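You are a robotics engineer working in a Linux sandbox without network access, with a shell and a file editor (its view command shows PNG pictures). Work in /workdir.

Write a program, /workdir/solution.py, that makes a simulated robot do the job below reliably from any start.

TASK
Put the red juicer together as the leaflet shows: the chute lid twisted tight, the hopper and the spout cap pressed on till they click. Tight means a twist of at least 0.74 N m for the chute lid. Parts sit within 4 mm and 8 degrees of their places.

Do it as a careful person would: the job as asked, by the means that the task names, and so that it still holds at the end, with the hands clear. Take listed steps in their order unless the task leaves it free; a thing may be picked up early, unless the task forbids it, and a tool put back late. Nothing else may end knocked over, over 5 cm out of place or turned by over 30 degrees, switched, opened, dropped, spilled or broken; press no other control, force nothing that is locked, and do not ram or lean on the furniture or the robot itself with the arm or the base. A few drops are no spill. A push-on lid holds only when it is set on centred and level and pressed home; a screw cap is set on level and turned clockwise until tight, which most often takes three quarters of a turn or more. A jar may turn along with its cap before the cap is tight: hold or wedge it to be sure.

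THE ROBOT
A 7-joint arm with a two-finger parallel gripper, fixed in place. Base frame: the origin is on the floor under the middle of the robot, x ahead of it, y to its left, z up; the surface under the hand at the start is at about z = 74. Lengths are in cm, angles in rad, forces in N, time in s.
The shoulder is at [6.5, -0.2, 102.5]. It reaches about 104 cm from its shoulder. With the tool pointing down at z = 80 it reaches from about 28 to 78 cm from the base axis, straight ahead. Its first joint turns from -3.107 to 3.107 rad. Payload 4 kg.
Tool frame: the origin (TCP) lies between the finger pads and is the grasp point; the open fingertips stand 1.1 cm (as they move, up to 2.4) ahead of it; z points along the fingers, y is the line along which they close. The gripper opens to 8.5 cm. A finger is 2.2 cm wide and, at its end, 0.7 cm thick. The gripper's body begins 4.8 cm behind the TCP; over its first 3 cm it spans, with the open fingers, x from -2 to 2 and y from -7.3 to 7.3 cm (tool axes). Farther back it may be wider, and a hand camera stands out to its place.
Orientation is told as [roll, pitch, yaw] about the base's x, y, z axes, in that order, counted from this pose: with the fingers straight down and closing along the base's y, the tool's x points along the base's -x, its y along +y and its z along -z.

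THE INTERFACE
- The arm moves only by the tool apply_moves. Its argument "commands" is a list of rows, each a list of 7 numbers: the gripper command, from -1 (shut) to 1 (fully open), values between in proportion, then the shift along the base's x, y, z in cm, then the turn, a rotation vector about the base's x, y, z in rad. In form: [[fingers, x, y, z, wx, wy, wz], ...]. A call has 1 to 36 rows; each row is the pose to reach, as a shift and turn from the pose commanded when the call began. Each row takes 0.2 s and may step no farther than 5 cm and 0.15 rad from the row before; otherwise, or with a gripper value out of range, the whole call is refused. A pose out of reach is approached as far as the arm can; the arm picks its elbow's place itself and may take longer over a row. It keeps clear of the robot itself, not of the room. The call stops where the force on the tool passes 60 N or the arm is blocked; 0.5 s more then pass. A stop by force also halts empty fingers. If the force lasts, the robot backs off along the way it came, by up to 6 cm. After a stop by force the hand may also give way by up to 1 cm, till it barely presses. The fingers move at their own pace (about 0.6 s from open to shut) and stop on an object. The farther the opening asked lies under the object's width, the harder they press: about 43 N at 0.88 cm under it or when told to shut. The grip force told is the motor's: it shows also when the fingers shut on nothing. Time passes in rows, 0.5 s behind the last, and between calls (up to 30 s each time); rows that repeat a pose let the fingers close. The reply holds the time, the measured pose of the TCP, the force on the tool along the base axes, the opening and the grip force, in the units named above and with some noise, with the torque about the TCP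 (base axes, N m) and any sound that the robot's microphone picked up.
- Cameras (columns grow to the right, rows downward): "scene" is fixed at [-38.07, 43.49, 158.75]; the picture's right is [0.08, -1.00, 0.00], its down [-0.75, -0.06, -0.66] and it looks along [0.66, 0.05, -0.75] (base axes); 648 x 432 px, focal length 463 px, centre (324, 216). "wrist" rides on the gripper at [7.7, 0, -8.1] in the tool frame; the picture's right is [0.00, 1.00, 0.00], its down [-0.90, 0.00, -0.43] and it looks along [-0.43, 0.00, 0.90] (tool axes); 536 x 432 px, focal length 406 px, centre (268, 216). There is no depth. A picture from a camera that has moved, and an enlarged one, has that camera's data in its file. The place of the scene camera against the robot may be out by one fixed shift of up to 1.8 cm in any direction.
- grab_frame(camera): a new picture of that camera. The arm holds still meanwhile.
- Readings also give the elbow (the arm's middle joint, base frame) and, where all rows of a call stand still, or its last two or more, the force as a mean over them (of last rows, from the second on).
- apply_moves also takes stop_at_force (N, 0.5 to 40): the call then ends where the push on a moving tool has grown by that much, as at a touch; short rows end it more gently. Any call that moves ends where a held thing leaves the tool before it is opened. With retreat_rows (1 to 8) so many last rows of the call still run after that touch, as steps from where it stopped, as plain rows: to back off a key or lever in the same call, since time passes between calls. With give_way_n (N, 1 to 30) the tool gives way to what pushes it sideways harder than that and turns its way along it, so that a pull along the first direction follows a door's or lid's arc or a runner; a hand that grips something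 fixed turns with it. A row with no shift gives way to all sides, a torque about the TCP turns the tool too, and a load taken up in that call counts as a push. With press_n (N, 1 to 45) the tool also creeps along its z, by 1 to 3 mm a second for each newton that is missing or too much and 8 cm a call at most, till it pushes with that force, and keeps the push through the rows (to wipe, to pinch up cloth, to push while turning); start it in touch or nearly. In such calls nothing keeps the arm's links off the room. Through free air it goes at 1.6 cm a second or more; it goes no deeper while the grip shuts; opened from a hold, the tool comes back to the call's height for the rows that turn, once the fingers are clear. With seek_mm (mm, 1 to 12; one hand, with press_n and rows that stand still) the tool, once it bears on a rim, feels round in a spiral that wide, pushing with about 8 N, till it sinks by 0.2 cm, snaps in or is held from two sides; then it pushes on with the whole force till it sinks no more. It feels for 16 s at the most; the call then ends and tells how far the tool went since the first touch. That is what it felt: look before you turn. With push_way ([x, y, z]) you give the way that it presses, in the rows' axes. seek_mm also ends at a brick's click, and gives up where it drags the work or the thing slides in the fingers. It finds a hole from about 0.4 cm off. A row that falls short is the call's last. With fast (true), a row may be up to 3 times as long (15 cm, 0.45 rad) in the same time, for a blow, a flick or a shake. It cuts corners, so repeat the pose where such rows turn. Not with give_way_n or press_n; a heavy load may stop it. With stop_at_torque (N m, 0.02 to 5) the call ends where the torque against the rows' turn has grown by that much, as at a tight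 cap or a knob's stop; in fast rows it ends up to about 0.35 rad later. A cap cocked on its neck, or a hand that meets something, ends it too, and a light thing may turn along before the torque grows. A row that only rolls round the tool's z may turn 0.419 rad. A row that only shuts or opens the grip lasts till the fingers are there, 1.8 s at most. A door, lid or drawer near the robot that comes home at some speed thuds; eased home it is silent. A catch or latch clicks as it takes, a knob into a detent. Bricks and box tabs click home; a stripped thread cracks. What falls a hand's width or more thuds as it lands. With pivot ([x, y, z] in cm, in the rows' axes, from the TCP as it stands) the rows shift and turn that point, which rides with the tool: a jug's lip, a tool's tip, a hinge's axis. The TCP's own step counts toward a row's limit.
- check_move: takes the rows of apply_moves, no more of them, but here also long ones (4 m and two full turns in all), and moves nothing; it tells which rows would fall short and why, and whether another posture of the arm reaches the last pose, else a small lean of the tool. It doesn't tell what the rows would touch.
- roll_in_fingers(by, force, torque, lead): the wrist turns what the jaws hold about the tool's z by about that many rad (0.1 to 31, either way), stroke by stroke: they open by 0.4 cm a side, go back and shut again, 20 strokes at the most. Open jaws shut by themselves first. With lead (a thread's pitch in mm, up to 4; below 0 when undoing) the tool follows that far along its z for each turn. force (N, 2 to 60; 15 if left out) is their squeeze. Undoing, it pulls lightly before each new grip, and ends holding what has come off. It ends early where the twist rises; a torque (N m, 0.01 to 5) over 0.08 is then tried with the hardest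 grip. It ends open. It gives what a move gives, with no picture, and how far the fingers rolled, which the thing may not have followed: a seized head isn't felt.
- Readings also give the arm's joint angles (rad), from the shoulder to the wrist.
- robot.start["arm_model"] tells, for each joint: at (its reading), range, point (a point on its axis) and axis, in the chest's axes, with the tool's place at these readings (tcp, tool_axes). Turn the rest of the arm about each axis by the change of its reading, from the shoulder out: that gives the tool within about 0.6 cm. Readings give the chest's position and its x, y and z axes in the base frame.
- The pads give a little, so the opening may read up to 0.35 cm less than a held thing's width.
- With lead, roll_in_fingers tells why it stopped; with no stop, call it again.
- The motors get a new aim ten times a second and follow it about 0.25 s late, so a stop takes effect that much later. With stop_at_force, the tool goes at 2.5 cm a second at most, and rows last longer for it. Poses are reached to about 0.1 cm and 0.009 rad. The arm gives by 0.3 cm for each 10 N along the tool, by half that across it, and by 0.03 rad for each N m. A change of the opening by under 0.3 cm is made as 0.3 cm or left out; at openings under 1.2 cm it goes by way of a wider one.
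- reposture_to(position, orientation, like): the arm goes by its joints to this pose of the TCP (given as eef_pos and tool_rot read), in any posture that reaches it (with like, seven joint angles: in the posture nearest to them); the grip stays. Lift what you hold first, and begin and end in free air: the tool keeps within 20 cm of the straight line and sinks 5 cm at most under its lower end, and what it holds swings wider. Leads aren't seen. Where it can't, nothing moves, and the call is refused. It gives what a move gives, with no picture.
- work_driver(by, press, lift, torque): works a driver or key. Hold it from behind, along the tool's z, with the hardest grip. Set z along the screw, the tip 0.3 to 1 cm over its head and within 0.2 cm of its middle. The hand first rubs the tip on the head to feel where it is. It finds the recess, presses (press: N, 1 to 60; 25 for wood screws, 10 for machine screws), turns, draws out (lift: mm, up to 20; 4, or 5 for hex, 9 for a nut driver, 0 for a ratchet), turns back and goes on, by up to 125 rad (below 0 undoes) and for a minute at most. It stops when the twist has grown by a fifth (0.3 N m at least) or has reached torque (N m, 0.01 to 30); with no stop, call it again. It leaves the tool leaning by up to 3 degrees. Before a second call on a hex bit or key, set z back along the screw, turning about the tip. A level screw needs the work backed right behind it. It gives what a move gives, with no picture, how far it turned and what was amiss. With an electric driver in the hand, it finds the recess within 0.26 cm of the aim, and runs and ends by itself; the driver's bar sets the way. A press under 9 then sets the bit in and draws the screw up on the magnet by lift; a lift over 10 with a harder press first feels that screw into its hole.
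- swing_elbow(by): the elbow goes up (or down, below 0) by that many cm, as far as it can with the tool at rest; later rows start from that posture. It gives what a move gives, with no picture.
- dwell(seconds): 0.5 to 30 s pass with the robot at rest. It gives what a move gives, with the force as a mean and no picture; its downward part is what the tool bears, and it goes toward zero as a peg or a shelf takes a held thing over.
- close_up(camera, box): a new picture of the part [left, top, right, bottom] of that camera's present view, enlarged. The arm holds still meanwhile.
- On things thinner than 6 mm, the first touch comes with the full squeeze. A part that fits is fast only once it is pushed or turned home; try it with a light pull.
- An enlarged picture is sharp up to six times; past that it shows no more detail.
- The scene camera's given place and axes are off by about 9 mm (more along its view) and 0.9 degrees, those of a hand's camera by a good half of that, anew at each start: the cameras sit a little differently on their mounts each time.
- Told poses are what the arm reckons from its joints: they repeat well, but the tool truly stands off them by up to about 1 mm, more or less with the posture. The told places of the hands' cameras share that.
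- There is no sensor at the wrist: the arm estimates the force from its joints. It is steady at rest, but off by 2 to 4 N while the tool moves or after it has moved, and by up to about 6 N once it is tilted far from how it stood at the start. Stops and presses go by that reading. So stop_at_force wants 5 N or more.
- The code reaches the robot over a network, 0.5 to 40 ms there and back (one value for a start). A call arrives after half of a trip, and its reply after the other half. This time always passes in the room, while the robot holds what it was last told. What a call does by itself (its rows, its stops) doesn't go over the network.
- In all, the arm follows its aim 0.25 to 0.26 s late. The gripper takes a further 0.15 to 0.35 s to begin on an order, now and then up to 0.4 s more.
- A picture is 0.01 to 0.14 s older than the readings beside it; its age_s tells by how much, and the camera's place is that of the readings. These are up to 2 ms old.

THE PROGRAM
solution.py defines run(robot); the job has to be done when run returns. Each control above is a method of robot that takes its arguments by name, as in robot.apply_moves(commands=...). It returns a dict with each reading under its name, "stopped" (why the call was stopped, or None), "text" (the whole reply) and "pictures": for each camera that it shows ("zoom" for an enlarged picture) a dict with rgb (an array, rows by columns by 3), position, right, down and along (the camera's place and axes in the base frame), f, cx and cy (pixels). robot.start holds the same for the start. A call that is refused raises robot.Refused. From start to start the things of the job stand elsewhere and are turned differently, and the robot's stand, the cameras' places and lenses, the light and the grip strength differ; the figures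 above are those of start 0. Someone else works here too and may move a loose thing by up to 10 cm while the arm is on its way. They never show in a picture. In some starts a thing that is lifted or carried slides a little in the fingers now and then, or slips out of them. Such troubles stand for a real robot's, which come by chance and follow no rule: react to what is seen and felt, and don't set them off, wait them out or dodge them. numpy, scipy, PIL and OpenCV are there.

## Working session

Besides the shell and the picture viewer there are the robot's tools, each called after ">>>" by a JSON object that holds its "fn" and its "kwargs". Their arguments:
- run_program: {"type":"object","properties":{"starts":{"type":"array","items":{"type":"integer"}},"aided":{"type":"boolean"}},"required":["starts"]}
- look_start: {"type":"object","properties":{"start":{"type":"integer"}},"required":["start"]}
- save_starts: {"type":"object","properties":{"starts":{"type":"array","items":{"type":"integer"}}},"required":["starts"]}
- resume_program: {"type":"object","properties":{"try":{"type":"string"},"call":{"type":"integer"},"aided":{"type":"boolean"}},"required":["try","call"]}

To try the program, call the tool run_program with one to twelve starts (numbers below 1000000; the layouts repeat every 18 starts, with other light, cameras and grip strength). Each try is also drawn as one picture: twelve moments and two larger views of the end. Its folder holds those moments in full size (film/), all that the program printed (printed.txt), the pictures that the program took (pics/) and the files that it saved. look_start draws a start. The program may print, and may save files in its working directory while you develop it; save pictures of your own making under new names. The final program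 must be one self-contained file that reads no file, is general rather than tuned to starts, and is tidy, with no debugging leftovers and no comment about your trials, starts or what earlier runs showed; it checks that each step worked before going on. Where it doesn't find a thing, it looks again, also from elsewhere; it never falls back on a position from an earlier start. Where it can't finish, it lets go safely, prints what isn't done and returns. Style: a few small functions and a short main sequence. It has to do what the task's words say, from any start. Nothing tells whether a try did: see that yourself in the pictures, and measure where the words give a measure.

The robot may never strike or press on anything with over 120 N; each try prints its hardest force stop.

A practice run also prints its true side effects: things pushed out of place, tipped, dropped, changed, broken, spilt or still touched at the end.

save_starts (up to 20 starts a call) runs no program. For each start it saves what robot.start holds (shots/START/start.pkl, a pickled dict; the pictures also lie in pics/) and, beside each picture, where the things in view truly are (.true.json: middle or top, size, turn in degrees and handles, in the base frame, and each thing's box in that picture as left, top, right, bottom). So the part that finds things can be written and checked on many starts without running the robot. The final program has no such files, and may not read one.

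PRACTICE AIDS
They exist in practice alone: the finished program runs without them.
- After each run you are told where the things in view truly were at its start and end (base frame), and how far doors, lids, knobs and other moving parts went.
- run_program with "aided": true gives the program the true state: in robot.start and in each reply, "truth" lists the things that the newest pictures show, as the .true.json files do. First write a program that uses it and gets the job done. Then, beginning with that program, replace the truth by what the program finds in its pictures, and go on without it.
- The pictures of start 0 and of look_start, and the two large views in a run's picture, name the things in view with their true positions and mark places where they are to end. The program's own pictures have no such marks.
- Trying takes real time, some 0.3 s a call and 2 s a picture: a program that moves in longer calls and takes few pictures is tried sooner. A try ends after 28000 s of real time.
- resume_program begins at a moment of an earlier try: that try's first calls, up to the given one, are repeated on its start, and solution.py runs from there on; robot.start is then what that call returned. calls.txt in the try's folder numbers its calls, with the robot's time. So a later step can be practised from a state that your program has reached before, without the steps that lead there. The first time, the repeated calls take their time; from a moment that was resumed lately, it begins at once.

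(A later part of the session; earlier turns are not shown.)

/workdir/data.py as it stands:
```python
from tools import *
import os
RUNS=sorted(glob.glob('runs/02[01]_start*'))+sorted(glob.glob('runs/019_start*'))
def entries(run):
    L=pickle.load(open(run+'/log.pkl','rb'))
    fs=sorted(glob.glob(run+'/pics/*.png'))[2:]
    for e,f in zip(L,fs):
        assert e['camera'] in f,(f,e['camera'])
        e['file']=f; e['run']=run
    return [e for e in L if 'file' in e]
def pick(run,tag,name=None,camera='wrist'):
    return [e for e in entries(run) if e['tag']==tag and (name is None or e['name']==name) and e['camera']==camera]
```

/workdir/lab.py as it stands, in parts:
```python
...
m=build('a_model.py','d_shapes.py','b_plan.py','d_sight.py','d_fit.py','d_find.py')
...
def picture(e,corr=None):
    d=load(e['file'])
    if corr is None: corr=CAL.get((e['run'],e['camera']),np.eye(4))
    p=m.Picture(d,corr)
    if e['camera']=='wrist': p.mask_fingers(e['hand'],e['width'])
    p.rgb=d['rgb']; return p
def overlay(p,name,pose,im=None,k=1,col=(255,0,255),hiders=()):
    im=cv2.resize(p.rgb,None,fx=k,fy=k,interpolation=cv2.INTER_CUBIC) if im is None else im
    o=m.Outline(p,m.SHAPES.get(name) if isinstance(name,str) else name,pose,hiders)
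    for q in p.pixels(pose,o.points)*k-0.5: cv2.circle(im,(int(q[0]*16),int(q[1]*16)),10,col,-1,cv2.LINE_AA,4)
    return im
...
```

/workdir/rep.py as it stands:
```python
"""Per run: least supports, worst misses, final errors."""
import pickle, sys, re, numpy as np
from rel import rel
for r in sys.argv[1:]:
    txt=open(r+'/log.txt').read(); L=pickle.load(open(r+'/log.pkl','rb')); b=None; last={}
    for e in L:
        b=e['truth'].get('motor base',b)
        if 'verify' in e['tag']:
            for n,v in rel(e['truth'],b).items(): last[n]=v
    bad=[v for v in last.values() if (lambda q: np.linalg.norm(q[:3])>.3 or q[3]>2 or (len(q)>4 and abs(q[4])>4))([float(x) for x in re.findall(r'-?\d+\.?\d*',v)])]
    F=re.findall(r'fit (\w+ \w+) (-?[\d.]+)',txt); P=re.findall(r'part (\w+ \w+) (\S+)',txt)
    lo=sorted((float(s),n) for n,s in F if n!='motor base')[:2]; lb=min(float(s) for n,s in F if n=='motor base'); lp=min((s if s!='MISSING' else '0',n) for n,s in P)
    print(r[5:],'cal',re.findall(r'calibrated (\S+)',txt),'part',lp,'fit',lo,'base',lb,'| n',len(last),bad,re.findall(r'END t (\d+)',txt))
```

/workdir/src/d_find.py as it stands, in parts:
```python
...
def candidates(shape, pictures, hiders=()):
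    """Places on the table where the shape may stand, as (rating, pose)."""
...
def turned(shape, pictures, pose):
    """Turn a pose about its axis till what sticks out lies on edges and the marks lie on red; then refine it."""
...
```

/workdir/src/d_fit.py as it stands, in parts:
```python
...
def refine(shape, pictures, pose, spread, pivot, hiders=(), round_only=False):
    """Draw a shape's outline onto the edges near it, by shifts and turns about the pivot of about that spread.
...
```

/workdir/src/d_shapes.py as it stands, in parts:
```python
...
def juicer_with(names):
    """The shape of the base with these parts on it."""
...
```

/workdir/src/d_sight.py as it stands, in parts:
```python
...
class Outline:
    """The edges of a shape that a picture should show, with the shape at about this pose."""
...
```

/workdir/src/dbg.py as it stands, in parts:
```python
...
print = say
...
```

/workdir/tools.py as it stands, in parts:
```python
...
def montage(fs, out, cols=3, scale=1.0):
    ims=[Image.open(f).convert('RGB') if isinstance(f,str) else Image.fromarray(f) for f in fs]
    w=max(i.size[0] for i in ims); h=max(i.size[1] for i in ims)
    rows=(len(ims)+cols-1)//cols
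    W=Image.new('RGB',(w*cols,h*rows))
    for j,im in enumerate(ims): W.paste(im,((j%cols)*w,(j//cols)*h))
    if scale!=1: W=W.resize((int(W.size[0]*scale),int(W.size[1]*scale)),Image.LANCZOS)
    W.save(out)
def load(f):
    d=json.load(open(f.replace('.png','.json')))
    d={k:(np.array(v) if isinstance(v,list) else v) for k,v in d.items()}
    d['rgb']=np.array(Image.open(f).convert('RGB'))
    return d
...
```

>>> {"fn": "run_program", "kwargs": {"starts": [38,46,49,50,51,52,53,54,55,56,57,58], "aided": true}}

```text
start 38: the program ran to its end; ended at 589 s after 358 calls; force stops 0; side effects: none; picture: runs/024_start38/film.png
truly, at the start (base frame, cm): motor base middle [35.0, 42.4, 82.2], turned -47.0 degrees; juice beaker middle [40.5, 69.2, 78.8], turned -110.0 degrees; pulp beaker middle [53.2, 53.9, 78.8], turned 137.0 degrees; froth sieve middle [58.6, 37.9, 75.5], turned -47.0 degrees; shaft seal middle [54.8, 30.3, 74.7], turned 23.0 degrees; juicing bowl middle [6.0, 69.3, 77.6], turned -118.0 degrees; wiper cage middle [15.8, 56.4, 76.5], turned -44.0 degrees; cone strainer middle [26.0, 67.1, 76.8], turned 43.0 degrees; screw auger middle [80.7, 35.3, 78.4], turned 35.0 degrees; food pusher middle [58.3, 11.7, 79.6], turned 128.0 degrees; spout cap middle [43.5, 55.0, 75.0], turned -72.0 degrees; chute lid middle [72.2, 47.7, 79.6], turned 81.0 degrees; feed hopper middle [49.9, 20.3, 76.2], turned 44.0 degrees
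truly, at the end (base frame, cm): motor base middle [35.0, 42.4, 82.2], turned -47.0 degrees; juice beaker middle [27.0, 51.1, 79.4], turned -180.0 degrees; pulp beaker middle [43.1, 33.7, 79.4], turned 160.0 degrees; froth sieve middle [27.1, 51.0, 84.1], turned -45.0 degrees; juicing bowl middle [34.9, 42.2, 90.1], turned -47.0 degrees; food pusher middle [35.1, 42.4, 102.7], turned 127.0 degrees; spout cap middle [28.0, 50.0, 90.6], turned -43.0 degrees; chute lid middle [35.1, 42.4, 98.1], turned -13.0 degrees; feed hopper middle [35.1, 42.4, 104.7], turned 45.0 degrees
truly, parts that move: green tray right inner wall turns from 90 (shut) to 0 (open) degrees: -0 at the start, -0 to -0 on the way, -0 at the end; green tray right wall top turns from 90 (shut) to 0 (open) degrees: -0 at the start, -0 to -0 on the way, -0 at the end; green tray right outer wall turns from 90 (shut) to 0 (open) degrees: 0 at the start, 0 to 0 on the way, 0 at the end
Trying again: the part has slipped out of the fingers.
The juicer is put together.

start 46: the program ran to its end; ended at 487 s after 318 calls; force stops 0; side effects: none; picture: runs/024_start46/film.png
truly, at the start (base frame, cm): motor base middle [40.1, 32.7, 82.2], turned -45.0 degrees; juice beaker middle [43.0, 50.6, 78.8], turned -48.0 degrees; pulp beaker middle [52.0, 39.3, 78.8], turned 50.0 degrees; froth sieve middle [78.1, 22.8, 75.5], turned -13.0 degrees; shaft seal middle [66.5, -1.1, 74.7], turned -52.0 degrees; juicing bowl middle [22.1, 68.8, 77.6], turned -136.0 degrees; wiper cage middle [19.2, 44.9, 76.5], turned -43.0 degrees; cone strainer middle [32.7, 58.0, 76.8], turned -43.0 degrees; screw auger middle [66.3, 41.8, 78.4], turned 128.0 degrees; food pusher middle [59.6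, 3.6, 79.6], turned -121.0 degrees; spout cap middle [25.7, 32.9, 75.0], turned -88.0 degrees; chute lid middle [70.3, 9.7, 79.6], turned 39.0 degrees; feed hopper middle [54.5, 14.9, 76.2], turned 44.0 degrees
truly, at the end (base frame, cm): motor base middle [40.1, 32.7, 82.2], turned -45.0 degrees; juice beaker middle [31.7, 41.1, 79.4], turned -47.0 degrees; pulp beaker middle [48.4, 24.3, 79.4], turned 11.0 degrees; froth sieve middle [31.6, 41.1, 84.1], turned -18.0 degrees; juicing bowl middle [40.0, 32.5, 90.1], turned -44.0 degrees; food pusher middle [40.2, 32.7, 102.7], turned -117.0 degrees; spout cap middle [32.7, 39.9, 90.6], turned -54.0 degrees; chute lid middle [40.2, 32.7, 98.1], turned -56.0 degrees; feed hopper middle [40.2, 32.7, 104.7], turned 44.0 degrees
truly, parts that move: green tray right inner wall turns from 90 (shut) to 0 (open) degrees: -0 at the start, -0 to -0 on the way, -0 at the end; green tray right wall top turns from 90 (shut) to 0 (open) degrees: -0 at the start, -0 to -0 on the way, -0 at the end; green tray right outer wall turns from 90 (shut) to 0 (open) degrees: 0 at the start, 0 to 0 on the way, 0 at the end; green tray right front ear turns from 90 (shut) to 0 (open) degrees: -0 at the start, -0 to -0 on the way, -0 at the end
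The juicer is put together.

start 49: the program ran to its end; ended at 481 s after 307 calls; force stops 0; side effects: none; picture: runs/024_start49/film.png
truly, at the start (base frame, cm): motor base middle [48.3, 14.4, 82.2], turned -89.0 degrees; juice beaker middle [62.8, 24.8, 78.8], turned 127.0 degrees; pulp beaker middle [62.5, 3.6, 78.8], turned -96.0 degrees; froth sieve middle [79.9, -10.1, 75.5], turned 79.0 degrees; shaft seal middle [66.7, -12.4, 74.7], turned -58.0 degrees; juicing bowl middle [54.0, 52.1, 77.6], turned 0.0 degrees; wiper cage middle [46.3, 38.5, 76.5], turned -94.0 degrees; cone strainer middle [74.1, 39.8, 76.8], turned -56.0 degrees; screw auger middle [77.2, 1.8, 78.4], turned 137.0 degrees; food pusher middle [57.0, -10.6, 79.6], turned 83.0 degrees; spout cap middle [58.5, 16.3, 75.0], turned 93.0 degrees; chute lid middle [56.8, -23.1, 79.6], turned 173.0 degrees; feed hopper middle [46.0, -8.8, 76.2], turned -1.0 degrees
truly, at the end (base frame, cm): motor base middle [48.3, 14.4, 82.2], turned -89.0 degrees; juice beaker middle [48.3, 26.2, 79.4], turned 127.0 degrees; pulp beaker middle [48.5, 2.5, 79.4], turned -94.0 degrees; froth sieve middle [48.3, 26.4, 84.1], turned 33.0 degrees; juicing bowl middle [48.0, 14.4, 90.1], turned -88.0 degrees; food pusher middle [48.3, 14.4, 102.7], turned 86.0 degrees; spout cap middle [47.9, 24.8, 90.6], turned 137.0 degrees; chute lid middle [48.2, 14.4, 98.1], turned 87.0 degrees; feed hopper middle [48.2, 14.4, 104.7], turned -4.0 degrees
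truly, parts that move: green tray right inner wall turns from 90 (shut) to 0 (open) degrees: -0 at the start, -0 to -0 on the way, -0 at the end; green tray right wall top turns from 90 (shut) to 0 (open) degrees: -0 at the start, -0 to -0 on the way, -0 at the end; green tray right front ear turns from 90 (shut) to 0 (open) degrees: -0 at the start, -0 to -0 on the way, -0 at the end; green tray right outer wall turns from 90 (shut) to 0 (open) degrees: 0 at the start, 0 to 0 on the way, 0 at the end
The juicer is put together.

start 50: the program ran to its end; ended at 560 s after 354 calls; force stops 0; side effects: none; picture: runs/024_start50/film.png
truly, at the start (base frame, cm): motor base middle [45.8, 20.4, 82.2], turned -92.0 degrees; juice beaker middle [63.9, 21.7, 78.8], turned 89.0 degrees; pulp beaker middle [56.8, -3.6, 78.8], turned -156.0 degrees; froth sieve middle [82.2, 2.8, 75.5], turned -166.0 degrees; shaft seal middle [74.6, -6.0, 74.7], turned 121.0 degrees; juicing bowl middle [47.3, 60.2, 77.6], turned 9.0 degrees; wiper cage middle [41.0, 44.3, 76.5], turned -88.0 degrees; cone strainer middle [61.6, 43.5, 76.8], turned -110.0 degrees; screw auger middle [67.7, 9.1, 78.4], turned 83.0 degrees; food pusher middle [42.6, -16.8, 79.6], turned -87.0 degrees; spout cap middle [34.8, 21.4, 75.0], turned -16.0 degrees; chute lid middle [54.8, -18.5, 79.6], turned 11.0 degrees; feed hopper middle [39.9, -2.7, 76.2], turned -3.0 degrees
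truly, at the end (base frame, cm): motor base middle [45.8, 20.4, 82.2], turned -92.0 degrees; juice beaker middle [46.1, 32.1, 79.4], turned 91.0 degrees; pulp beaker middle [45.4, 8.6, 79.4], turned -148.0 degrees; froth sieve middle [46.0, 32.1, 84.1], turned -127.0 degrees; juicing bowl middle [45.7, 20.4, 90.1], turned -91.0 degrees; food pusher middle [45.9, 20.4, 102.7], turned -84.0 degrees; spout cap middle [46.1, 30.8, 90.6], turned -64.0 degrees; chute lid middle [45.9, 20.4, 98.1], turned -75.0 degrees; feed hopper middle [45.9, 20.4, 104.7], turned -3.0 degrees
truly, parts that move: green tray right inner wall turns from 90 (shut) to 0 (open) degrees: -0 at the start, -0 to -0 on the way, -0 at the end; green tray right wall top turns from 90 (shut) to 0 (open) degrees: -0 at the start, -0 to -0 on the way, -0 at the end; green tray right outer wall turns from 90 (shut) to 0 (open) degrees: 0 at the start, 0 to 0 on the way, 0 at the end; green tray right back ear turns from 90 (shut) to 0 (open) degrees: 0 at the start, 0 to 0 on the way, 0 at the end
   MOVED screw auger [67.7, 9.1, 78.4] -> [60.9, 16.3, 78.4] 86.0 0 at froth sieve 76
Trying again: the screw auger is not where it should be.
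The juicer is put together.

start 51: the program ran to its end; ended at 552 s after 335 calls; force stops 0; side effects: none; picture: runs/024_start51/film.png
truly, at the start (base frame, cm): motor base middle [23.9, 38.3, 82.2], turned -45.0 degrees; juice beaker middle [38.8, 54.5, 78.8], turned 87.0 degrees; pulp beaker middle [42.5, 39.0, 78.8], turned -33.0 degrees; froth sieve middle [55.4, 50.5, 75.5], turned -63.0 degrees; shaft seal middle [53.7, 7.1, 74.7], turned -61.0 degrees; juicing bowl middle [1.5, 68.7, 77.6], turned 48.0 degrees; wiper cage middle [7.3, 54.8, 76.5], turned -48.0 degrees; cone strainer middle [18.4, 66.1, 76.8], turned -34.0 degrees; screw auger middle [65.3, 40.4, 78.4], turned 100.0 degrees; food pusher middle [50.2, 29.2, 79.6], turned -107.0 degrees; spout cap middle [25.2, 58.6, 75.0], turned 76.0 degrees; chute lid middle [57.3, 18.0, 79.6], turned 48.0 degrees; feed hopper middle [39.4, 19.4, 76.2], turned 52.0 degrees
truly, at the end (base frame, cm): motor base middle [23.9, 38.3, 82.2], turned -45.0 degrees; juice beaker middle [15.6, 46.6, 79.4], turned 94.0 degrees; pulp beaker middle [32.1, 30.0, 79.4], turned -33.0 degrees; froth sieve middle [15.5, 46.7, 84.1], turned -38.0 degrees; juicing bowl middle [23.8, 38.2, 90.1], turned -45.0 degrees; food pusher middle [23.9, 38.4, 102.7], turned -111.0 degrees; spout cap middle [16.5, 45.6, 90.6], turned 77.0 degrees; chute lid middle [23.9, 38.3, 98.1], turned -48.0 degrees; feed hopper middle [23.9, 38.3, 104.7], turned 53.0 degrees
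truly, parts that move: green tray right inner wall turns from 90 (shut) to 0 (open) degrees: -0 at the start, -0 to -0 on the way, -0 at the end; green tray right wall top turns from 90 (shut) to 0 (open) degrees: -0 at the start, -0 to -0 on the way, -0 at the end; green tray right front ear turns from 90 (shut) to 0 (open) degrees: -0 at the start, -0 to -0 on the way, -0 at the end; green tray right outer wall turns from 90 (shut) to 0 (open) degrees: 0 at the start, 0 to 0 on the way, 0 at the end
   lowered juicing bowl [-0.   -0.19  0.34]
The juicer is put together.

start 52: the program ran to its end; ended at 572 s after 354 calls; force stops 0; side effects: none; picture: runs/024_start52/film.png
truly, at the start (base frame, cm): motor base middle [28.1, 47.8, 82.2], turned -44.0 degrees; juice beaker middle [27.3, 78.2, 78.8], turned 129.0 degrees; pulp beaker middle [50.3, 52.8, 78.8], turned 69.0 degrees; froth sieve middle [31.0, 65.7, 75.5], turned 114.0 degrees; shaft seal middle [71.3, 45.8, 74.7], turned -112.0 degrees; juicing bowl middle [5.1, 79.7, 77.6], turned 42.0 degrees; wiper cage middle [6.6, 61.1, 76.5], turned -43.0 degrees; cone strainer middle [16.1, 68.8, 76.8], turned -36.0 degrees; screw auger middle [59.3, 41.8, 78.4], turned -147.0 degrees; food pusher middle [48.7, 14.2, 79.6], turned 98.0 degrees; spout cap middle [18.5, 39.5, 75.0], turned -178.0 degrees; chute lid middle [57.9, 24.8, 79.6], turned 43.0 degrees; feed hopper middle [40.0, 24.0, 76.2], turned 133.0 degrees
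truly, at the end (base frame, cm): motor base middle [28.1, 47.8, 82.2], turned -44.0 degrees; juice beaker middle [19.5, 56.2, 79.4], turned 44.0 degrees; pulp beaker middle [36.5, 39.6, 79.4], turned 81.0 degrees; froth sieve middle [19.5, 56.1, 84.1], turned 115.0 degrees; juicing bowl middle [27.9, 47.7, 90.1], turned -43.0 degrees; food pusher middle [28.1, 47.8, 102.7], turned 133.0 degrees; spout cap middle [20.5, 55.0, 90.6], turned 144.0 degrees; chute lid middle [28.0, 47.9, 98.1], turned -52.0 degrees; feed hopper middle [28.0, 47.9, 104.7], turned 137.0 degrees
truly, parts that move: green tray right inner wall turns from 90 (shut) to 0 (open) degrees: -0 at the start, -0 to -0 on the way, -0 at the end; green tray right wall top turns from 90 (shut) to 0 (open) degrees: -0 at the start, -0 to -0 on the way, -0 at the end; green tray right outer wall turns from 90 (shut) to 0 (open) degrees: 0 at the start, 0 to 0 on the way, 0 at the end
Trying again: the shaft seal does not sit right in the fingers.
The juicer is put together.

start 53: the program ran to its end; ended at 480 s after 314 calls; force stops 0; side effects: none; picture: runs/024_start53/film.png
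truly, at the start (base frame, cm): motor base middle [33.0, 32.7, 82.2], turned -45.0 degrees; juice beaker middle [36.5, 52.0, 78.8], turned 179.0 degrees; pulp beaker middle [53.2, 31.5, 78.8], turned 43.0 degrees; froth sieve middle [63.6, 49.3, 75.5], turned -77.0 degrees; shaft seal middle [56.8, -2.6, 74.7], turned -101.0 degrees; juicing bowl middle [6.9, 63.0, 77.6], turned 56.0 degrees; wiper cage middle [17.1, 49.5, 76.5], turned -44.0 degrees; cone strainer middle [45.5, 44.5, 76.8], turned 44.0 degrees; food pusher middle [53.6, 6.4, 79.6], turned -52.0 degrees; spout cap middle [32.3, 17.2, 75.0], turned -15.0 degrees; chute lid middle [65.6, 12.5, 79.6], turned 48.0 degrees; feed hopper middle [43.6, 10.5, 76.2], turned -140.0 degrees
truly, at the end (base frame, cm): motor base middle [33.0, 32.7, 82.2], turned -45.0 degrees; juice beaker middle [24.7, 41.0, 79.4], turned -175.0 degrees; pulp beaker middle [41.3, 24.4, 79.4], turned 37.0 degrees; froth sieve middle [24.6, 41.0, 84.1], turned -104.0 degrees; juicing bowl middle [32.9, 32.5, 90.1], turned -44.0 degrees; food pusher middle [32.9, 32.6, 102.7], turned -51.0 degrees; spout cap middle [25.5, 39.9, 90.6], turned -50.0 degrees; chute lid middle [33.0, 32.7, 98.1], turned -39.0 degrees; feed hopper middle [33.0, 32.7, 104.7], turned -141.0 degrees
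truly, parts that move: green tray right inner wall turns from 90 (shut) to 0 (open) degrees: -0 at the start, -0 to -0 on the way, -0 at the end; green tray right back ear turns from 90 (shut) to 0 (open) degrees: 0 at the start, 0 to 0 on the way, 0 at the end; green tray right wall top turns from 90 (shut) to 0 (open) degrees: -0 at the start, -0 to -0 on the way, -0 at the end; green tray right outer wall turns from 90 (shut) to 0 (open) degrees: 0 at the start, 0 to 0 on the way, 0 at the end; green tray right front ear turns from 90 (shut) to 0 (open) degrees: -0 at the start, -0 to -0 on the way, -0 at the end
The juicer is put together.

start 54: the program ran to its end; ended at 564 s after 357 calls; force stops 0; side effects: none; picture: runs/024_start54/film.png
truly, at the start (base frame, cm): motor base middle [26.0, 39.8, 82.2], turned -45.0 degrees; juice beaker middle [33.7, 56.2, 78.8], turned 15.0 degrees; pulp beaker middle [41.1, 43.9, 78.8], turned 143.0 degrees; froth sieve middle [66.6, 34.0, 75.5], turned 1.0 degrees; shaft seal middle [51.3, 39.3, 74.7], turned 144.0 degrees; juicing bowl middle [-1.1, 67.0, 77.6], turned 46.0 degrees; wiper cage middle [6.6, 54.3, 76.5], turned -40.0 degrees; cone strainer middle [19.6, 67.2, 76.8], turned -54.0 degrees; screw auger middle [52.7, 50.5, 78.4], turned 134.0 degrees; food pusher middle [45.8, 10.6, 79.6], turned -17.0 degrees; spout cap middle [12.7, 38.8, 75.0], turned -153.0 degrees; chute lid middle [59.2, 20.0, 79.6], turned -125.0 degrees; feed hopper middle [39.1, 19.0, 76.2], turned 48.0 degrees
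truly, at the end (base frame, cm): motor base middle [26.0, 39.8, 82.2], turned -45.0 degrees; juice beaker middle [17.6, 48.1, 79.4], turned 18.0 degrees; pulp beaker middle [34.3, 31.5, 79.4], turned 137.0 degrees; froth sieve middle [17.5, 48.1, 84.1], turned 16.0 degrees; juicing bowl middle [25.8, 39.8, 90.1], turned -45.0 degrees; food pusher middle [26.0, 39.9, 102.7], turned -14.0 degrees; spout cap middle [18.6, 47.3, 90.6], turned -142.0 degrees; chute lid middle [25.9, 39.9, 98.1], turned 147.0 degrees; feed hopper middle [25.9, 39.9, 104.7], turned 51.0 degrees
truly, parts that move: green tray right inner wall turns from 90 (shut) to 0 (open) degrees: -0 at the start, -0 to -0 on the way, -0 at the end; green tray right wall top turns from 90 (shut) to 0 (open) degrees: -0 at the start, -0 to -0 on the way, -0 at the end; green tray right outer wall turns from 90 (shut) to 0 (open) degrees: 0 at the start, 0 to 0 on the way, 0 at the end; green tray right front ear turns from 90 (shut) to 0 (open) degrees: -0 at the start, -0 to -0 on the way, -0 at the end; green tray right back ear turns from 90 (shut) to 0 (open) degrees: 0 at the start, 0 to 0 on the way, 0 at the end
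Trying again: the part has slipped out of the fingers.
The juicer is put together.

start 55: the program ran to its end; ended at 935 s after 488 calls; force stops 0; side effects: none; picture: runs/024_start55/film.png
truly, at the start (base frame, cm): motor base middle [26.4, 46.9, 82.2], turned -46.0 degrees; juice beaker middle [29.3, 65.8, 78.8], turned 81.0 degrees; pulp beaker middle [43.7, 59.2, 78.8], turned 58.0 degrees; froth sieve middle [48.9, 37.0, 75.5], turned -53.0 degrees; shaft seal middle [48.5, 10.8, 74.7], turned -133.0 degrees; juicing bowl middle [0.0, 75.2, 77.6], turned 46.0 degrees; wiper cage middle [4.0, 58.1, 76.5], turned 38.0 degrees; cone strainer middle [16.4, 71.8, 76.8], turned -16.0 degrees; food pusher middle [44.8, 16.0, 79.6], turned -129.0 degrees; spout cap middle [8.5, 50.0, 75.0], turned 54.0 degrees; chute lid middle [55.1, 23.5, 79.6], turned 43.0 degrees; feed hopper middle [40.4, 27.5, 76.2], turned 42.0 degrees
truly, at the end (base frame, cm): motor base middle [26.4, 46.9, 82.2], turned -46.0 degrees; juice beaker middle [18.2, 55.5, 79.4], turned 10.0 degrees; pulp beaker middle [34.6, 38.2, 79.4], turned 106.0 degrees; froth sieve middle [18.3, 55.5, 84.1], turned -44.0 degrees; juicing bowl middle [26.3, 46.6, 90.1], turned -45.0 degrees; cone strainer middle [26.5, 46.7, 90.4], turned -11.0 degrees; food pusher middle [38.6, 26.7, 79.6], turned -122.0 degrees; spout cap middle [19.1, 54.2, 90.6], turned 99.0 degrees; chute lid middle [26.4, 46.8, 98.1], turned -36.0 degrees; feed hopper middle [26.4, 46.8, 104.7], turned 35.0 degrees
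truly, parts that move: green tray right inner wall turns from 90 (shut) to 0 (open) degrees: -0 at the start, -0 to -0 on the way, -0 at the end; green tray right wall top turns from 90 (shut) to 0 (open) degrees: -0 at the start, -0 to -0 on the way, -0 at the end; green tray right outer wall turns from 90 (shut) to 0 (open) degrees: 0 at the start, 0 to 0 on the way, 0 at the end; green tray right front ear turns from 90 (shut) to 0 (open) degrees: -0 at the start, -0 to -0 on the way, -0 at the end; green tray right back ear turns from 90 (shut) to 0 (open) degrees: 0 at the start, 0 to 0 on the way, 0 at the end
Trying again: the shaft seal is not where it should be.
Trying again: the part has slipped out of the fingers.
Trying again: the motor base is nowhere to be seen.
Trying again: the motor base is nowhere to be seen.
Trying again: the motor base is nowhere to be seen.
Trying again: the motor base is nowhere to be seen.
Stopped: the food pusher could not be fitted. Not done: food pusher.

start 56: the program ran to its end; ended at 669 s after 262 calls; force stops 0; side effects: none; picture: runs/024_start56/film.png
truly, at the start (base frame, cm): motor base middle [35.0, 42.4, 82.2], turned -47.0 degrees; juice beaker middle [40.5, 69.2, 78.8], turned -110.0 degrees; pulp beaker middle [53.2, 53.9, 78.8], turned 137.0 degrees; froth sieve middle [58.6, 38.0, 75.5], turned -47.0 degrees; shaft seal middle [54.8, 30.3, 74.7], turned 23.0 degrees; juicing bowl middle [6.0, 69.3, 77.6], turned -118.0 degrees; wiper cage middle [15.8, 56.4, 76.5], turned -44.0 degrees; cone strainer middle [26.0, 67.1, 76.8], turned 43.0 degrees; screw auger middle [80.7, 35.4, 78.4], turned 35.0 degrees; food pusher middle [58.3, 11.7, 79.6], turned 128.0 degrees;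 spout cap middle [43.5, 55.0, 75.0], turned -72.0 degrees; chute lid middle [72.2, 47.7, 79.6], turned 81.0 degrees; feed hopper middle [49.9, 20.3, 76.2], turned 44.0 degrees
truly, at the end (base frame, cm): motor base middle [35.0, 42.4, 82.2], turned -47.0 degrees; juice beaker middle [40.5, 69.2, 78.8], turned -110.0 degrees; pulp beaker middle [53.2, 53.9, 78.8], turned 137.0 degrees; froth sieve middle [58.6, 38.0, 75.5], turned -47.0 degrees; shaft seal middle [54.8, 30.3, 74.7], turned 23.0 degrees; juicing bowl middle [6.0, 69.3, 77.6], turned -118.0 degrees; wiper cage middle [15.8, 56.4, 76.5], turned -44.0 degrees; cone strainer middle [26.0, 67.1, 76.8], turned 43.0 degrees; screw auger middle [80.7, 35.4, 78.4], turned 35.0 degrees; food pusher middle [58.3, 11.7, 79.6], turned 128.0 degrees; spout cap middle [43.5, 55.0, 75.0], turned -72.0 degrees; chute lid middle [72.2, 47.7, 79.6], turned 81.0 degrees; feed hopper middle [49.9, 20.3, 76.2], turned 44.0 degrees
truly, parts that move: green tray right inner wall turns from 90 (shut) to 0 (open) degrees: -0 at the start, -0 to -0 on the way, -0 at the end; green tray right wall top turns from 90 (shut) to 0 (open) degrees: -0 at the start, -0 to -0 on the way, -0 at the end; green tray right outer wall turns from 90 (shut) to 0 (open) degrees: 0 at the start, 0 to 0 on the way, 0 at the end
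Trying again: the juice beaker is not where it should be.
Trying again: the juice beaker is not where it should be.
Trying again: the juice beaker is not where it should be.
Trying again: the juice beaker is not where it should be.
Trying again: the juice beaker is not where it should be.
Stopped: the juice beaker could not be fitted. Not done: juice beaker, pulp beaker, froth sieve, shaft seal, juicing bowl, spout cap, wiper cage, cone strainer, screw auger, chute lid, feed hopper, food pusher.

start 57: the program ran to its end; ended at 565 s after 347 calls; force stops 0; side effects: none; picture: runs/024_start57/film.png
truly, at the start (base frame, cm): motor base middle [26.0, 46.9, 82.2], turned -45.0 degrees; juice beaker middle [29.1, 68.6, 78.8], turned -54.0 degrees; pulp beaker middle [46.1, 48.7, 78.8], turned 178.0 degrees; froth sieve middle [36.4, 57.4, 75.5], turned 78.0 degrees; shaft seal middle [48.9, 10.3, 74.7], turned -76.0 degrees; juicing bowl middle [1.3, 76.2, 77.6], turned 45.0 degrees; wiper cage middle [6.2, 61.0, 76.5], turned -45.0 degrees; cone strainer middle [14.9, 70.6, 76.8], turned -32.0 degrees; screw auger middle [60.7, 40.8, 78.4], turned 139.0 degrees; food pusher middle [45.4, 17.8, 79.6], turned -6.0 degrees; spout cap middle [11.9, 46.7, 75.0], turned -30.0 degrees; chute lid middle [55.7, 24.4, 79.6], turned 47.0 degrees; feed hopper middle [39.2, 27.6, 76.2], turned 49.0 degrees
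truly, at the end (base frame, cm): motor base middle [26.0, 46.9, 82.2], turned -45.0 degrees; juice beaker middle [17.6, 55.2, 79.4], turned -120.0 degrees; pulp beaker middle [34.3, 38.6, 79.4], turned 172.0 degrees; froth sieve middle [17.6, 55.2, 84.1], turned 102.0 degrees; juicing bowl middle [25.9, 46.7, 90.1], turned -44.0 degrees; food pusher middle [26.0, 46.7, 102.7], turned -1.0 degrees; spout cap middle [18.6, 54.1, 90.6], turned -85.0 degrees; chute lid middle [26.0, 46.8, 98.1], turned -35.0 degrees; feed hopper middle [26.0, 46.8, 104.7], turned 43.0 degrees
truly, parts that move: green tray right inner wall turns from 90 (shut) to 0 (open) degrees: -0 at the start, -0 to -0 on the way, -0 at the end; green tray right wall top turns from 90 (shut) to 0 (open) degrees: -0 at the start, -0 to -0 on the way, -0 at the end; green tray right outer wall turns from 90 (shut) to 0 (open) degrees: 0 at the start, 0 to 0 on the way, 0 at the end; green tray right back ear turns from 90 (shut) to 0 (open) degrees: 0 at the start, 0 to 0 on the way, 0 at the end; green tray right front ear turns from 90 (shut) to 0 (open) degrees: -0 at the start, -0 to -0 on the way, -0 at the end
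Trying again: the pulp beaker is not where it should be.
The juicer is put together.

start 58: the program ran to its end; ended at 579 s after 364 calls; force stops 0; side effects: none; picture: runs/024_start58/film.png
truly, at the start (base frame, cm): motor base middle [40.5, 33.6, 82.2], turned -44.0 degrees; juice beaker middle [43.8, 53.1, 78.8], turned 20.0 degrees; pulp beaker middle [55.9, 45.0, 78.8], turned -93.0 degrees; froth sieve middle [65.9, 36.7, 75.5], turned 25.0 degrees; shaft seal middle [62.6, -2.7, 74.7], turned -132.0 degrees; juicing bowl middle [18.4, 65.3, 77.6], turned 43.0 degrees; wiper cage middle [19.4, 47.1, 76.5], turned -46.0 degrees; cone strainer middle [32.8, 61.1, 76.8], turned -43.0 degrees; screw auger middle [75.9, 27.6, 78.4], turned 75.0 degrees; food pusher middle [81.7, 18.3, 79.6], turned -108.0 degrees; spout cap middle [39.0, 20.6, 75.0], turned -147.0 degrees; chute lid middle [70.9, 9.7, 79.6], turned 42.0 degrees; feed hopper middle [57.7, 16.5, 76.2], turned -58.0 degrees
truly, at the end (base frame, cm): motor base middle [49.8, 34.9, 82.2], turned -46.0 degrees; juice beaker middle [41.7, 43.5, 79.4], turned 20.0 degrees; pulp beaker middle [58.0, 26.4, 79.4], turned -175.0 degrees; froth sieve middle [41.8, 43.5, 84.1], turned 87.0 degrees; juicing bowl middle [49.8, 34.7, 90.1], turned -46.0 degrees; food pusher middle [49.8, 34.8, 102.7], turned -106.0 degrees; spout cap middle [42.7, 42.3, 90.6], turned -145.0 degrees; chute lid middle [49.9, 34.8, 98.1], turned -46.0 degrees; feed hopper middle [49.9, 34.8, 104.7], turned -57.0 degrees
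truly, parts that move: green tray right inner wall turns from 90 (shut) to 0 (open) degrees: -0 at the start, -0 to -0 on the way, -0 at the end; green tray right wall top turns from 90 (shut) to 0 (open) degrees: -0 at the start, -0 to -0 on the way, -0 at the end; green tray right outer wall turns from 90 (shut) to 0 (open) degrees: 0 at the start, 0 to 0 on the way, 0 at the end; green tray right back ear turns from 90 (shut) to 0 (open) degrees: 0 at the start, 0 to 0 on the way, 0 at the end
   MOVED motor base [40.5, 33.6, 82.2] -> [49.8, 34.9, 82.2] -46.0 0 at juice beaker 45
Trying again: the motor base has moved.
The juicer is put together.
```

```bash
cd /workdir && python rep.py runs/024*; echo; grep -v apply runs/024_start56/log.txt | cut -c1-140 | head -70
```

```text
024_start38 cal ['0.45'] part ('0', 'screw auger') fit [(0.43, 'screw auger'), (0.44, 'spout cap')] base 0.32 | n 11 [] ['588']
024_start46 cal ['0.43'] part ('0.40', 'food pusher') fit [(0.37, 'spout cap'), (0.39, 'spout cap')] base 0.31 | n 12 [] ['487']
024_start49 cal ['0.56'] part ('0.35', 'food pusher') fit [(0.46, 'screw auger'), (0.48, 'spout cap')] base 0.24 | n 12 [] ['480']
024_start50 cal ['0.58'] part ('0.40', 'juice beaker') fit [(0.02, 'screw auger'), (0.46, 'cone strainer')] base 0.34 | n 12 [] ['560']
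024_start51 cal ['0.55'] part ('0.32', 'froth sieve') fit [(0.44, 'spout cap'), (0.45, 'spout cap')] base 0.25 | n 12 [] ['551']
024_start52 cal ['0.52'] part ('0.40', 'cone strainer') fit [(0.13, 'shaft seal'), (0.29, 'shaft seal')] base 0.29 | n 12 [] ['571']
024_start53 cal ['0.53'] part ('0.44', 'food pusher') fit [(0.49, 'spout cap'), (0.54, 'spout cap')] base 0.3 | n 12 [] ['479']
024_start54 cal ['0.52'] part ('0.38', 'juice beaker') fit [(0.45, 'juicing bowl'), (0.45, 'spout cap')] base 0.27 | n 12 [] ['563']
024_start55 cal ['0.58'] part ('0.33', 'spout cap') fit [(0.3, 'shaft seal'), (0.36, 'spout cap')] base 0.24 | n 11 [] ['934']
024_start56 cal ['0.52'] part ('0', 'food pusher') fit [(0.11, 'juice beaker'), (0.11, 'juice beaker')] base 0.56 | n 0 [] ['669']
024_start57 cal ['0.51'] part ('0.41', 'food pusher') fit [(0.01, 'pulp beaker'), (0.48, 'spout cap')] base 0.26 | n 12 [] ['565']
024_start58 cal ['0.43'] part ('0.36', 'juice beaker') fit [(0.45, 'spout cap'), (0.45, 'spout cap')] base 0.01 | n 12 ['wcag 0.4,-0.2,0.0 t0 y0'] ['578']

 #1 picture 2 run run get_bearings find_base
 #3 repos [25.164515913059816, 37.3727351128878, 112.5] [0, 0.3, np.float64(-2.0446267044224324)] [np.float64(1.0969659491673607), 0.2, 0, 1
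 #5 picture 3 get_bearings find_base view look
   juicer miss [-0.39 -0.05  0.05] yaw -1 tilt 0
 #9 picture 4 run get_bearings view look
 #11 picture 5 run get_bearings view look
 #13 picture 6 run get_bearings view look
 #15 swing 10 [36.12, 40.09, 100.47] [-0.003, 0.002, 2.119] F [0.2, 0.4, 0.3] T [0.15, -0.01, -0.02] w 8.53 0.0 q 1.2 0.5 0.4 1.4 -0.2 1.3 -
 #19 picture 7 run get_bearings view look
 #21 picture 8 get_bearings views_round view look
 #23 picture 9 get_bearings views_round view look
 #25 picture 10 get_bearings views_round view look
 #27 picture 11 get_bearings views_round view look
 #29 picture 12 get_bearings views_round view look
 #31 picture 13 get_bearings views_round view look
   fit motor base 0.62 miss [-0.43 -0.04 -0.04] yaw -0 tilt 0
   fit motor base 0.56 miss [ 0.28 -0.35 -0.04] yaw -0 tilt 0
   fit motor base 0.59 miss [-0.48 -0.09 -0.04] yaw -0 tilt 0
   fit motor base 0.61 miss [ 0.03  0.5  -0.03] yaw -1 tilt 0
   fit motor base 0.60 miss [-0.31 -0.12 -0.01] yaw -1 tilt 0
   calibrated 0.52 [ 0.46 -0.22 -0.19]
   juicer miss [-0.04  0.01  0.05] yaw -1 tilt 0
   part juice beaker MISSING
   part pulp beaker 0.32 miss [ 0.17 -0.37 -0.05] yaw 0 tilt 0
   part froth sieve 0.31 miss [-0.26 -0.49  0.05] yaw 0 tilt 0
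   part shaft seal 0.37 miss [-0.36 -0.41  0.  ] yaw 0 tilt 0
   part juicing bowl 0.47 miss [-0.21  0.12  0.  ] yaw -1 tilt 0
   part spout cap 0.44 miss [ 0.22 -0.19  0.05] yaw 0 tilt 0
   part wiper cage 0.42 miss [0.13 0.37 0.  ] yaw -2 tilt 0
   part cone strainer 0.30 miss [0.5  0.26 0.  ] yaw 0 tilt 0
   part screw auger 0.59 miss [-0.01 -0.07  0.  ] yaw 0 tilt 0
   part chute lid 0.40 miss [0.22 0.1  0.  ] yaw 0 tilt 0
   part feed hopper 0.47 miss [-0.08  0.22  0.  ] yaw 0 tilt 0
   part food pusher 0.48 miss [-0.19  0.02  0.  ] yaw 0 tilt 0
 #33 picture 14 take_stock views_round view look
 #35 picture 15 take_stock views_round view look
 #40 picture 16 take_stock views_round view look
 #43 picture 17 take_stock views_round view look
 #45 picture 18 take_stock views_round view look
 #47 picture 19 take_stock views_round view look
   juicer miss [-0.03  0.02  0.05] yaw -1 tilt 0
   part juice beaker MISSING
   part pulp beaker 0.28 miss [-0.3   0.11 -0.05] yaw 0 tilt 0
   part froth sieve 0.30 miss [-0.26 -0.45  0.05] yaw 0 tilt 0
   part shaft seal 0.32 miss [-0.35 -0.37  0.  ] yaw 0 tilt 0
   part juicing bowl 0.35 miss [-0.27  0.14  0.  ] yaw -1 tilt 0
   part spout cap 0.32 miss [ 0.21 -0.17  0.05] yaw 0 tilt 0
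   part wiper cage 0.33 miss [0.1  0.37 0.  ] yaw -1 tilt 0
   part cone strainer 0.27 miss [0.48 0.25 0.  ] yaw 0 tilt 0
   part screw auger 0.35 miss [-0.01 -0.15  0.  ] yaw 0 tilt 0
   part chute lid 0.34 miss [0.24 0.07 0.  ] yaw 0 tilt 0
   part feed hopper 0.42 miss [-0.37  0.05  0.  ] yaw 0 tilt 0
   part food pusher MISSING
===== juice beaker t 97.5 cpu 211
 #50 picture 20 find_again views_round view look
 #53 picture 21 find_again views_round view look
 #55 picture 22 find_again views_round view look
 #57 picture 23 find_again views_round view look
 #62 picture 24 find_again views_round view look
 #65 picture 25 find_again views_round view look
   juicer miss [-0.11  0.08  0.05] yaw -1 tilt 0
   part juice beaker MISSING
   part pulp beaker 0.44 miss [-0.17  0.03 -0.05] yaw 0 tilt 0
   part froth sieve 0.33 miss [0.2  0.17 0.05] yaw 0 tilt 0
   part shaft seal 0.26 miss [-0.17  0.48  0.  ] yaw 0 tilt 0
   part juicing bowl 0.46 miss [-0.17  0.31  0.  ] yaw -1 tilt 0
   part spout cap 0.38 miss [-0.14  0.17  0.05] yaw 0 tilt 0
   part wiper cage 0.46 miss [-0.41  0.04  0.  ] yaw 176 tilt 0
   part cone strainer 0.28 miss [-0.11 -0.04  0.  ] yaw 0 tilt 0
   part screw auger 0.57 miss [-0.09 -0.06  0.  ] yaw 0 tilt 0
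```

```bash
cd /workdir && for s in 38 52 54 55 57; do echo "=== $s"; grep -B7 -m2 "Trying again" runs/024_start$s/log.txt | sed -E 's/ q [-0-9. ]+//; s/T \[[^]]*\]//; s/; the commanded.*//' | cut -c1-190; done
```

```text
=== 38
   fit screw auger 0.74 miss [ 0.07 -0.01  0.05] yaw 0 tilt 0
 #216 apply 6 8 [80.47, 35.32, 83.12] [0.0, 0.523, -2.843] F [1.3, 0.4, -0.6]  w 4.48 0.0
 #217 apply 3 [80.4, 35.26, 83.03] [0.0, 0.522, -2.835] F [1.7, 0.1, -0.8]  w 1.84 35.2['mean force: [1.69, 0.15, -0.84]']
 #218 apply 3 [80.43, 35.26, 85.15] [0.0, 0.522, -2.835] F [1.1, -0.2, -2.9]  w 1.84 35.1
 #219 picture 56 fit set_in grip look
   fit screw auger 0.79 miss [ 0.08 -0.1   0.07] yaw 0 tilt 0
 #220 apply 17 [65.41, 37.64, 86.04] [0.0, 0.523, -2.805] F [1.4, 0.0, -0.9]  w 0.0 24.7['stopped in row 5: the held thing left the tool
Trying again: the part has slipped out of the fingers.
=== 52
 #103 picture 31 fit set_in grip look
   fit shaft seal 0.70 miss [ 0.08 -0.05 -0.06] yaw 0 tilt 0
 #104 apply 15 [62.12, 45.69, 85.04] [0.007, 0.424, -2.354] F [0.5, -0.1, -0.7]  w 2.93 0.1['stopped in row 4: the held thing left the tool
 #105 apply 12 [27.64, 47.37, 94.89] [0.004, 0.421, -2.346] F [-0.3, 0.5, 0.7]  w 2.93 0.0
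 #106 picture 32 fit set_in grip look
   fit shaft seal 0.13 miss [-40.29   1.27  18.97] yaw 0 tilt 0
   fit shaft seal 0.29 miss [-40.1    1.41  14.74] yaw 0 tilt 0
Trying again: the shaft seal does not sit right in the fingers.
=== 54
   fit feed hopper 0.75 miss [-0.05 -0.03  0.04] yaw 0 tilt 0
 #293 apply 3 [34.94, 21.69, 81.61] [-0.002, -0.003, -2.154] F [-0.3, -1.6, 0.9]  w 2.12 0.0
 #294 picture 68 set_in grasp locate look
   fit feed hopper 0.63 miss [-0.03 -0.02  0.03] yaw 0 tilt 0
 #295 apply 4 8 [34.96, 21.61, 79.83] [0.004, 0.007, -2.154] F [0.2, -0.8, 1.5]  w 2.12 0.2
 #296 apply 3 [34.96, 21.61, 79.83] [0.004, 0.007, -2.154] F [0.1, -0.8, 1.4]  w 0.48 41.8['mean force: [0.17, -0.79, 1.45]']
 #297 apply 3 [34.92, 21.58, 81.82] [0.004, 0.007, -2.154] F [-0.4, -0.8, -0.4]  w 0.0 33.4['stopped in row 3: the held thing left the tool
Trying again: the part has slipped out of the fingers.
=== 55
 #91 apply 17 [48.28, 11.85, 85.64] [-0.003, -0.108, -1.424] F [0.5, -0.1, 0.7]  w 4.99 0.0
 #92 apply 1 [48.21, 11.86, 85.49] [-0.003, -0.108, -1.424] F [-0.4, -0.7, 0.9]  w 4.99 0.2
 #93 picture 29 set_in grasp locate look
   fit shaft seal 0.56 miss [ 0.04 -0.02  0.  ] yaw 0 tilt 0
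 #94 apply 3 [48.47, 11.12, 78.51] [0.003, -0.101, -1.424] F [0.6, -0.4, -0.5]  w 4.99 0.0
 #95 picture 30 set_in grasp locate look
   fit shaft seal 0.30 miss [ 0.03 -0.05 -0.01] yaw 0 tilt 0
Trying again: the shaft seal is not where it should be.
--
   fit food pusher 0.61 miss [0.08 0.   0.06] yaw 0 tilt 0
 #322 apply 8 8 [44.95, 16.03, 84.51] [0.005, 0.108, -2.274] F [-0.7, 0.1, 0.5]  w 5.5 0.1
 #323 apply 3 [44.94, 16.04, 84.51] [0.005, 0.108, -2.274] F [-0.7, 0.2, 0.6]  w 3.01 37.7['mean force: [-0.66, 0.15, 0.64]']
 #324 apply 3 [44.95, 16.02, 86.56] [0.005, 0.108, -2.274] F [0.9, -1.3, -0.4]  w 3.01 37.7
 #325 picture 83 fit set_in grip look
   fit food pusher 0.63 miss [0.06 0.04 0.13] yaw 0 tilt 0
 #326 apply 18 [36.04, 30.91, 96.64] [0.002, 0.108, -2.25] F [0.4, 0.0, 0.3]  w 0.0 27.0['stopped in row 8: the held thing left the tool
Trying again: the part has slipped out of the fingers.
=== 57
   fit pulp beaker 0.74 miss [ 0.01 -0.04 -0.09] yaw 0 tilt 0
 #59 apply 3 [46.16, 48.64, 85.7] [-0.004, -0.003, 2.557] F [1.9, 0.1, -0.6]  w 8.53 0.1
 #60 apply 1 [46.03, 48.68, 85.59] [0.004, 0.004, 2.558] F [1.6, 0.5, -1.2]  w 8.53 0.1
 #61 apply 1 [46.17, 48.69, 85.55] [-0.003, -0.003, 2.567] F [1.7, 0.8, -0.7]  w 8.53 0.1
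 #62 apply 1 [46.16, 48.69, 85.56] [-0.004, -0.002, 2.557] F [1.7, 0.9, -0.9]  w 8.53 0.1
 #63 picture 20 set_in grasp locate look
   fit pulp beaker 0.01 miss [-2.42  6.66 -0.05] yaw 0 tilt 0
Trying again: the pulp beaker is not where it should be.
```

```bash
cd /workdir && cat > v.py <<'E'
import pickle, glob, numpy as np
for r in sorted(glob.glob('runs/02[0-4]*')):
    try: L=pickle.load(open(r+'/log.pkl','rb'))
    except Exception: continue
    last={}; order=[]
    for e in L:
        if e['name'] not in order: order.append(e['name'])
        for n,t in e['truth'].items():
            if n in last and t['centre'][2]<83 and last[n][1]['centre'][2]<83 and abs(t['centre'][2]-last[n][1]['centre'][2])<0.15 and np.hypot(*np.subtract(t['centre'],last[n][1]['centre'])[:2])>1.5:
                o=last[n][0]
                print(r[5:],n,'d %.1f'%np.hypot(*np.subtract(t['centre'],last[n][1]['centre'])[:2]),'| last seen',o.get('call'),o['name'],o['tag'] if isinstance(o['tag'],str) else o['tag'][-3:-1],'| new',e.get('call'),e['name'],e['tag'] if isinstance(e['tag'],str) else e['tag'][-3:-1])
            last[n]=(e,t)
E
python v.py; for r in runs/024*; do awk '/===== shaft seal/{f=1} /===== juicing bowl/{f=0} f' $r/log.txt | grep -E "mean force|apply [0-9]+ 5.5" | head -3 | sed -E 's/.* w ([0-9.]+ [0-9.]+) q.*/\1/' | tr '\n' '|'; echo $r; done
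```

```text
020_start8 froth sieve d 6.3 | last seen 85 froth sieve hover | new 87 froth sieve near
021_start11 motor base d 5.7 | last seen 29 None scene | new 31 juice beaker hover
021_start11 juice beaker d 5.8 | last seen 45 juice beaker above | new 47 juice beaker above
021_start16 pulp beaker d 5.9 | last seen 59 juice beaker placed | new 62 pulp beaker hover
023_start38 chute lid d 7.5 | last seen 475 chute lid ['grasp', 'locate'] | new 477 chute lid ['grasp', 'locate']
023_start40 motor base d 4.1 | last seen 46 None ['views_round', 'view'] | new 48 juice beaker ['grasp', 'locate']
024_start50 screw auger d 9.9 | last seen 73 pulp beaker ['verify', 'locate'] | new 76 froth sieve ['grasp', 'locate']
024_start57 pulp beaker d 7.1 | last seen 58 pulp beaker ['grasp', 'locate'] | new 63 pulp beaker ['grasp', 'locate']
024_start58 motor base d 9.4 | last seen 40 None ['views_round', 'view'] | new 45 juice beaker ['grasp', 'locate']
3.07 5.0|3.17 8.1|3.17 8.2|runs/024_start38
3.08 7.3|3.21 13.7|3.21 13.5|runs/024_start46
3.08 5.4|3.17 11.8|3.17 11.5|runs/024_start49
2.97 3.8|3.05 7.1|3.05 6.7|runs/024_start50
3.02 5.6|3.13 7.4|3.13 7.4|runs/024_start51
3.12 4.7|4.24 0.0|2.96 4.1|runs/024_start52
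3.08 7.3|3.21 11.7|3.21 11.3|runs/024_start53
2.84 0.1|3.08 9.0|3.08 9.3|runs/024_start54
4.19 0.1|3.04 5.3|3.14 9.1|runs/024_start55
runs/024_start56
3.08 6.8|3.2 10.2|3.16 10.4|runs/024_start57
3.04 6.4|3.12 8.5|3.12 8.6|runs/024_start58
```

```bash
cd /workdir && export OMP_NUM_THREADS=1 OPENBLAS_NUM_THREADS=1 && cat > v2.py <<'E'
from lab import *
r='runs/024_start55'; E=entries(r)
es=[e for e in E if e['name']=='food pusher' and 'views_round' in e['tag']][:12]
ps=[picture(e,e['correction']) for e in es]
sh=m.juicer_with(es[0]['fitted']); B=es[0]['at'][m.BASE]
print([ (round(float(m.refine(sh,[p],B,(0.3,0.3,0,0,0,0.03),B)[0]),2), len(m.Outline(p,sh,B).points), m.Outline(p,sh,B).whole) for p in ps])
print(m.turned(sh,ps[:6],B)[0], m.refine(sh,ps[:6],B,(0.3,0.3,0,0,0,0.03),B)[0])
print([(round(s,2),p[:2,3].round(1)) for s,p in sorted(m.candidates(sh,ps[:6]),key=m.first,reverse=True)[:4]],B[:2,3])
ims=[overlay(p,sh,B) for p in ps[:6]]
e=[e for e in E if e['call']==95][0]; p=picture(e,e['correction'])
ims+= [p.rgb, overlay(p,'shaft seal',e['at']['shaft seal'])]
montage(ims,'pics/v.png',4,0.75)
E
python v2.py
```

```text
[(0.38, 266, np.int64(752)), (0.0, 47, np.int64(799)), (0.41, 406, np.int64(1302)), (0.0, 0, np.int64(920)), (0.48, 199, np.int64(813)), (0.45, 867, np.int64(930)), (0.41, 546, np.int64(977)), (0.0, 32, np.int64(737)), (0.35, 577, np.int64(1097)), (0.0, 0, np.int64(1023)), (0.3, 74, np.int64(728)), (0.47, 568, np.int64(904))]
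0.37642893 0.37241584
[(np.float32(0.39), array([26.5, 46.8])), (np.float32(0.06), array([21.9, 85.8])), (np.float32(0.06), array([41.4, 20.9])), (np.float32(0.05), array([27.2, 51.8]))] [26.38748482 46.86250219]
```

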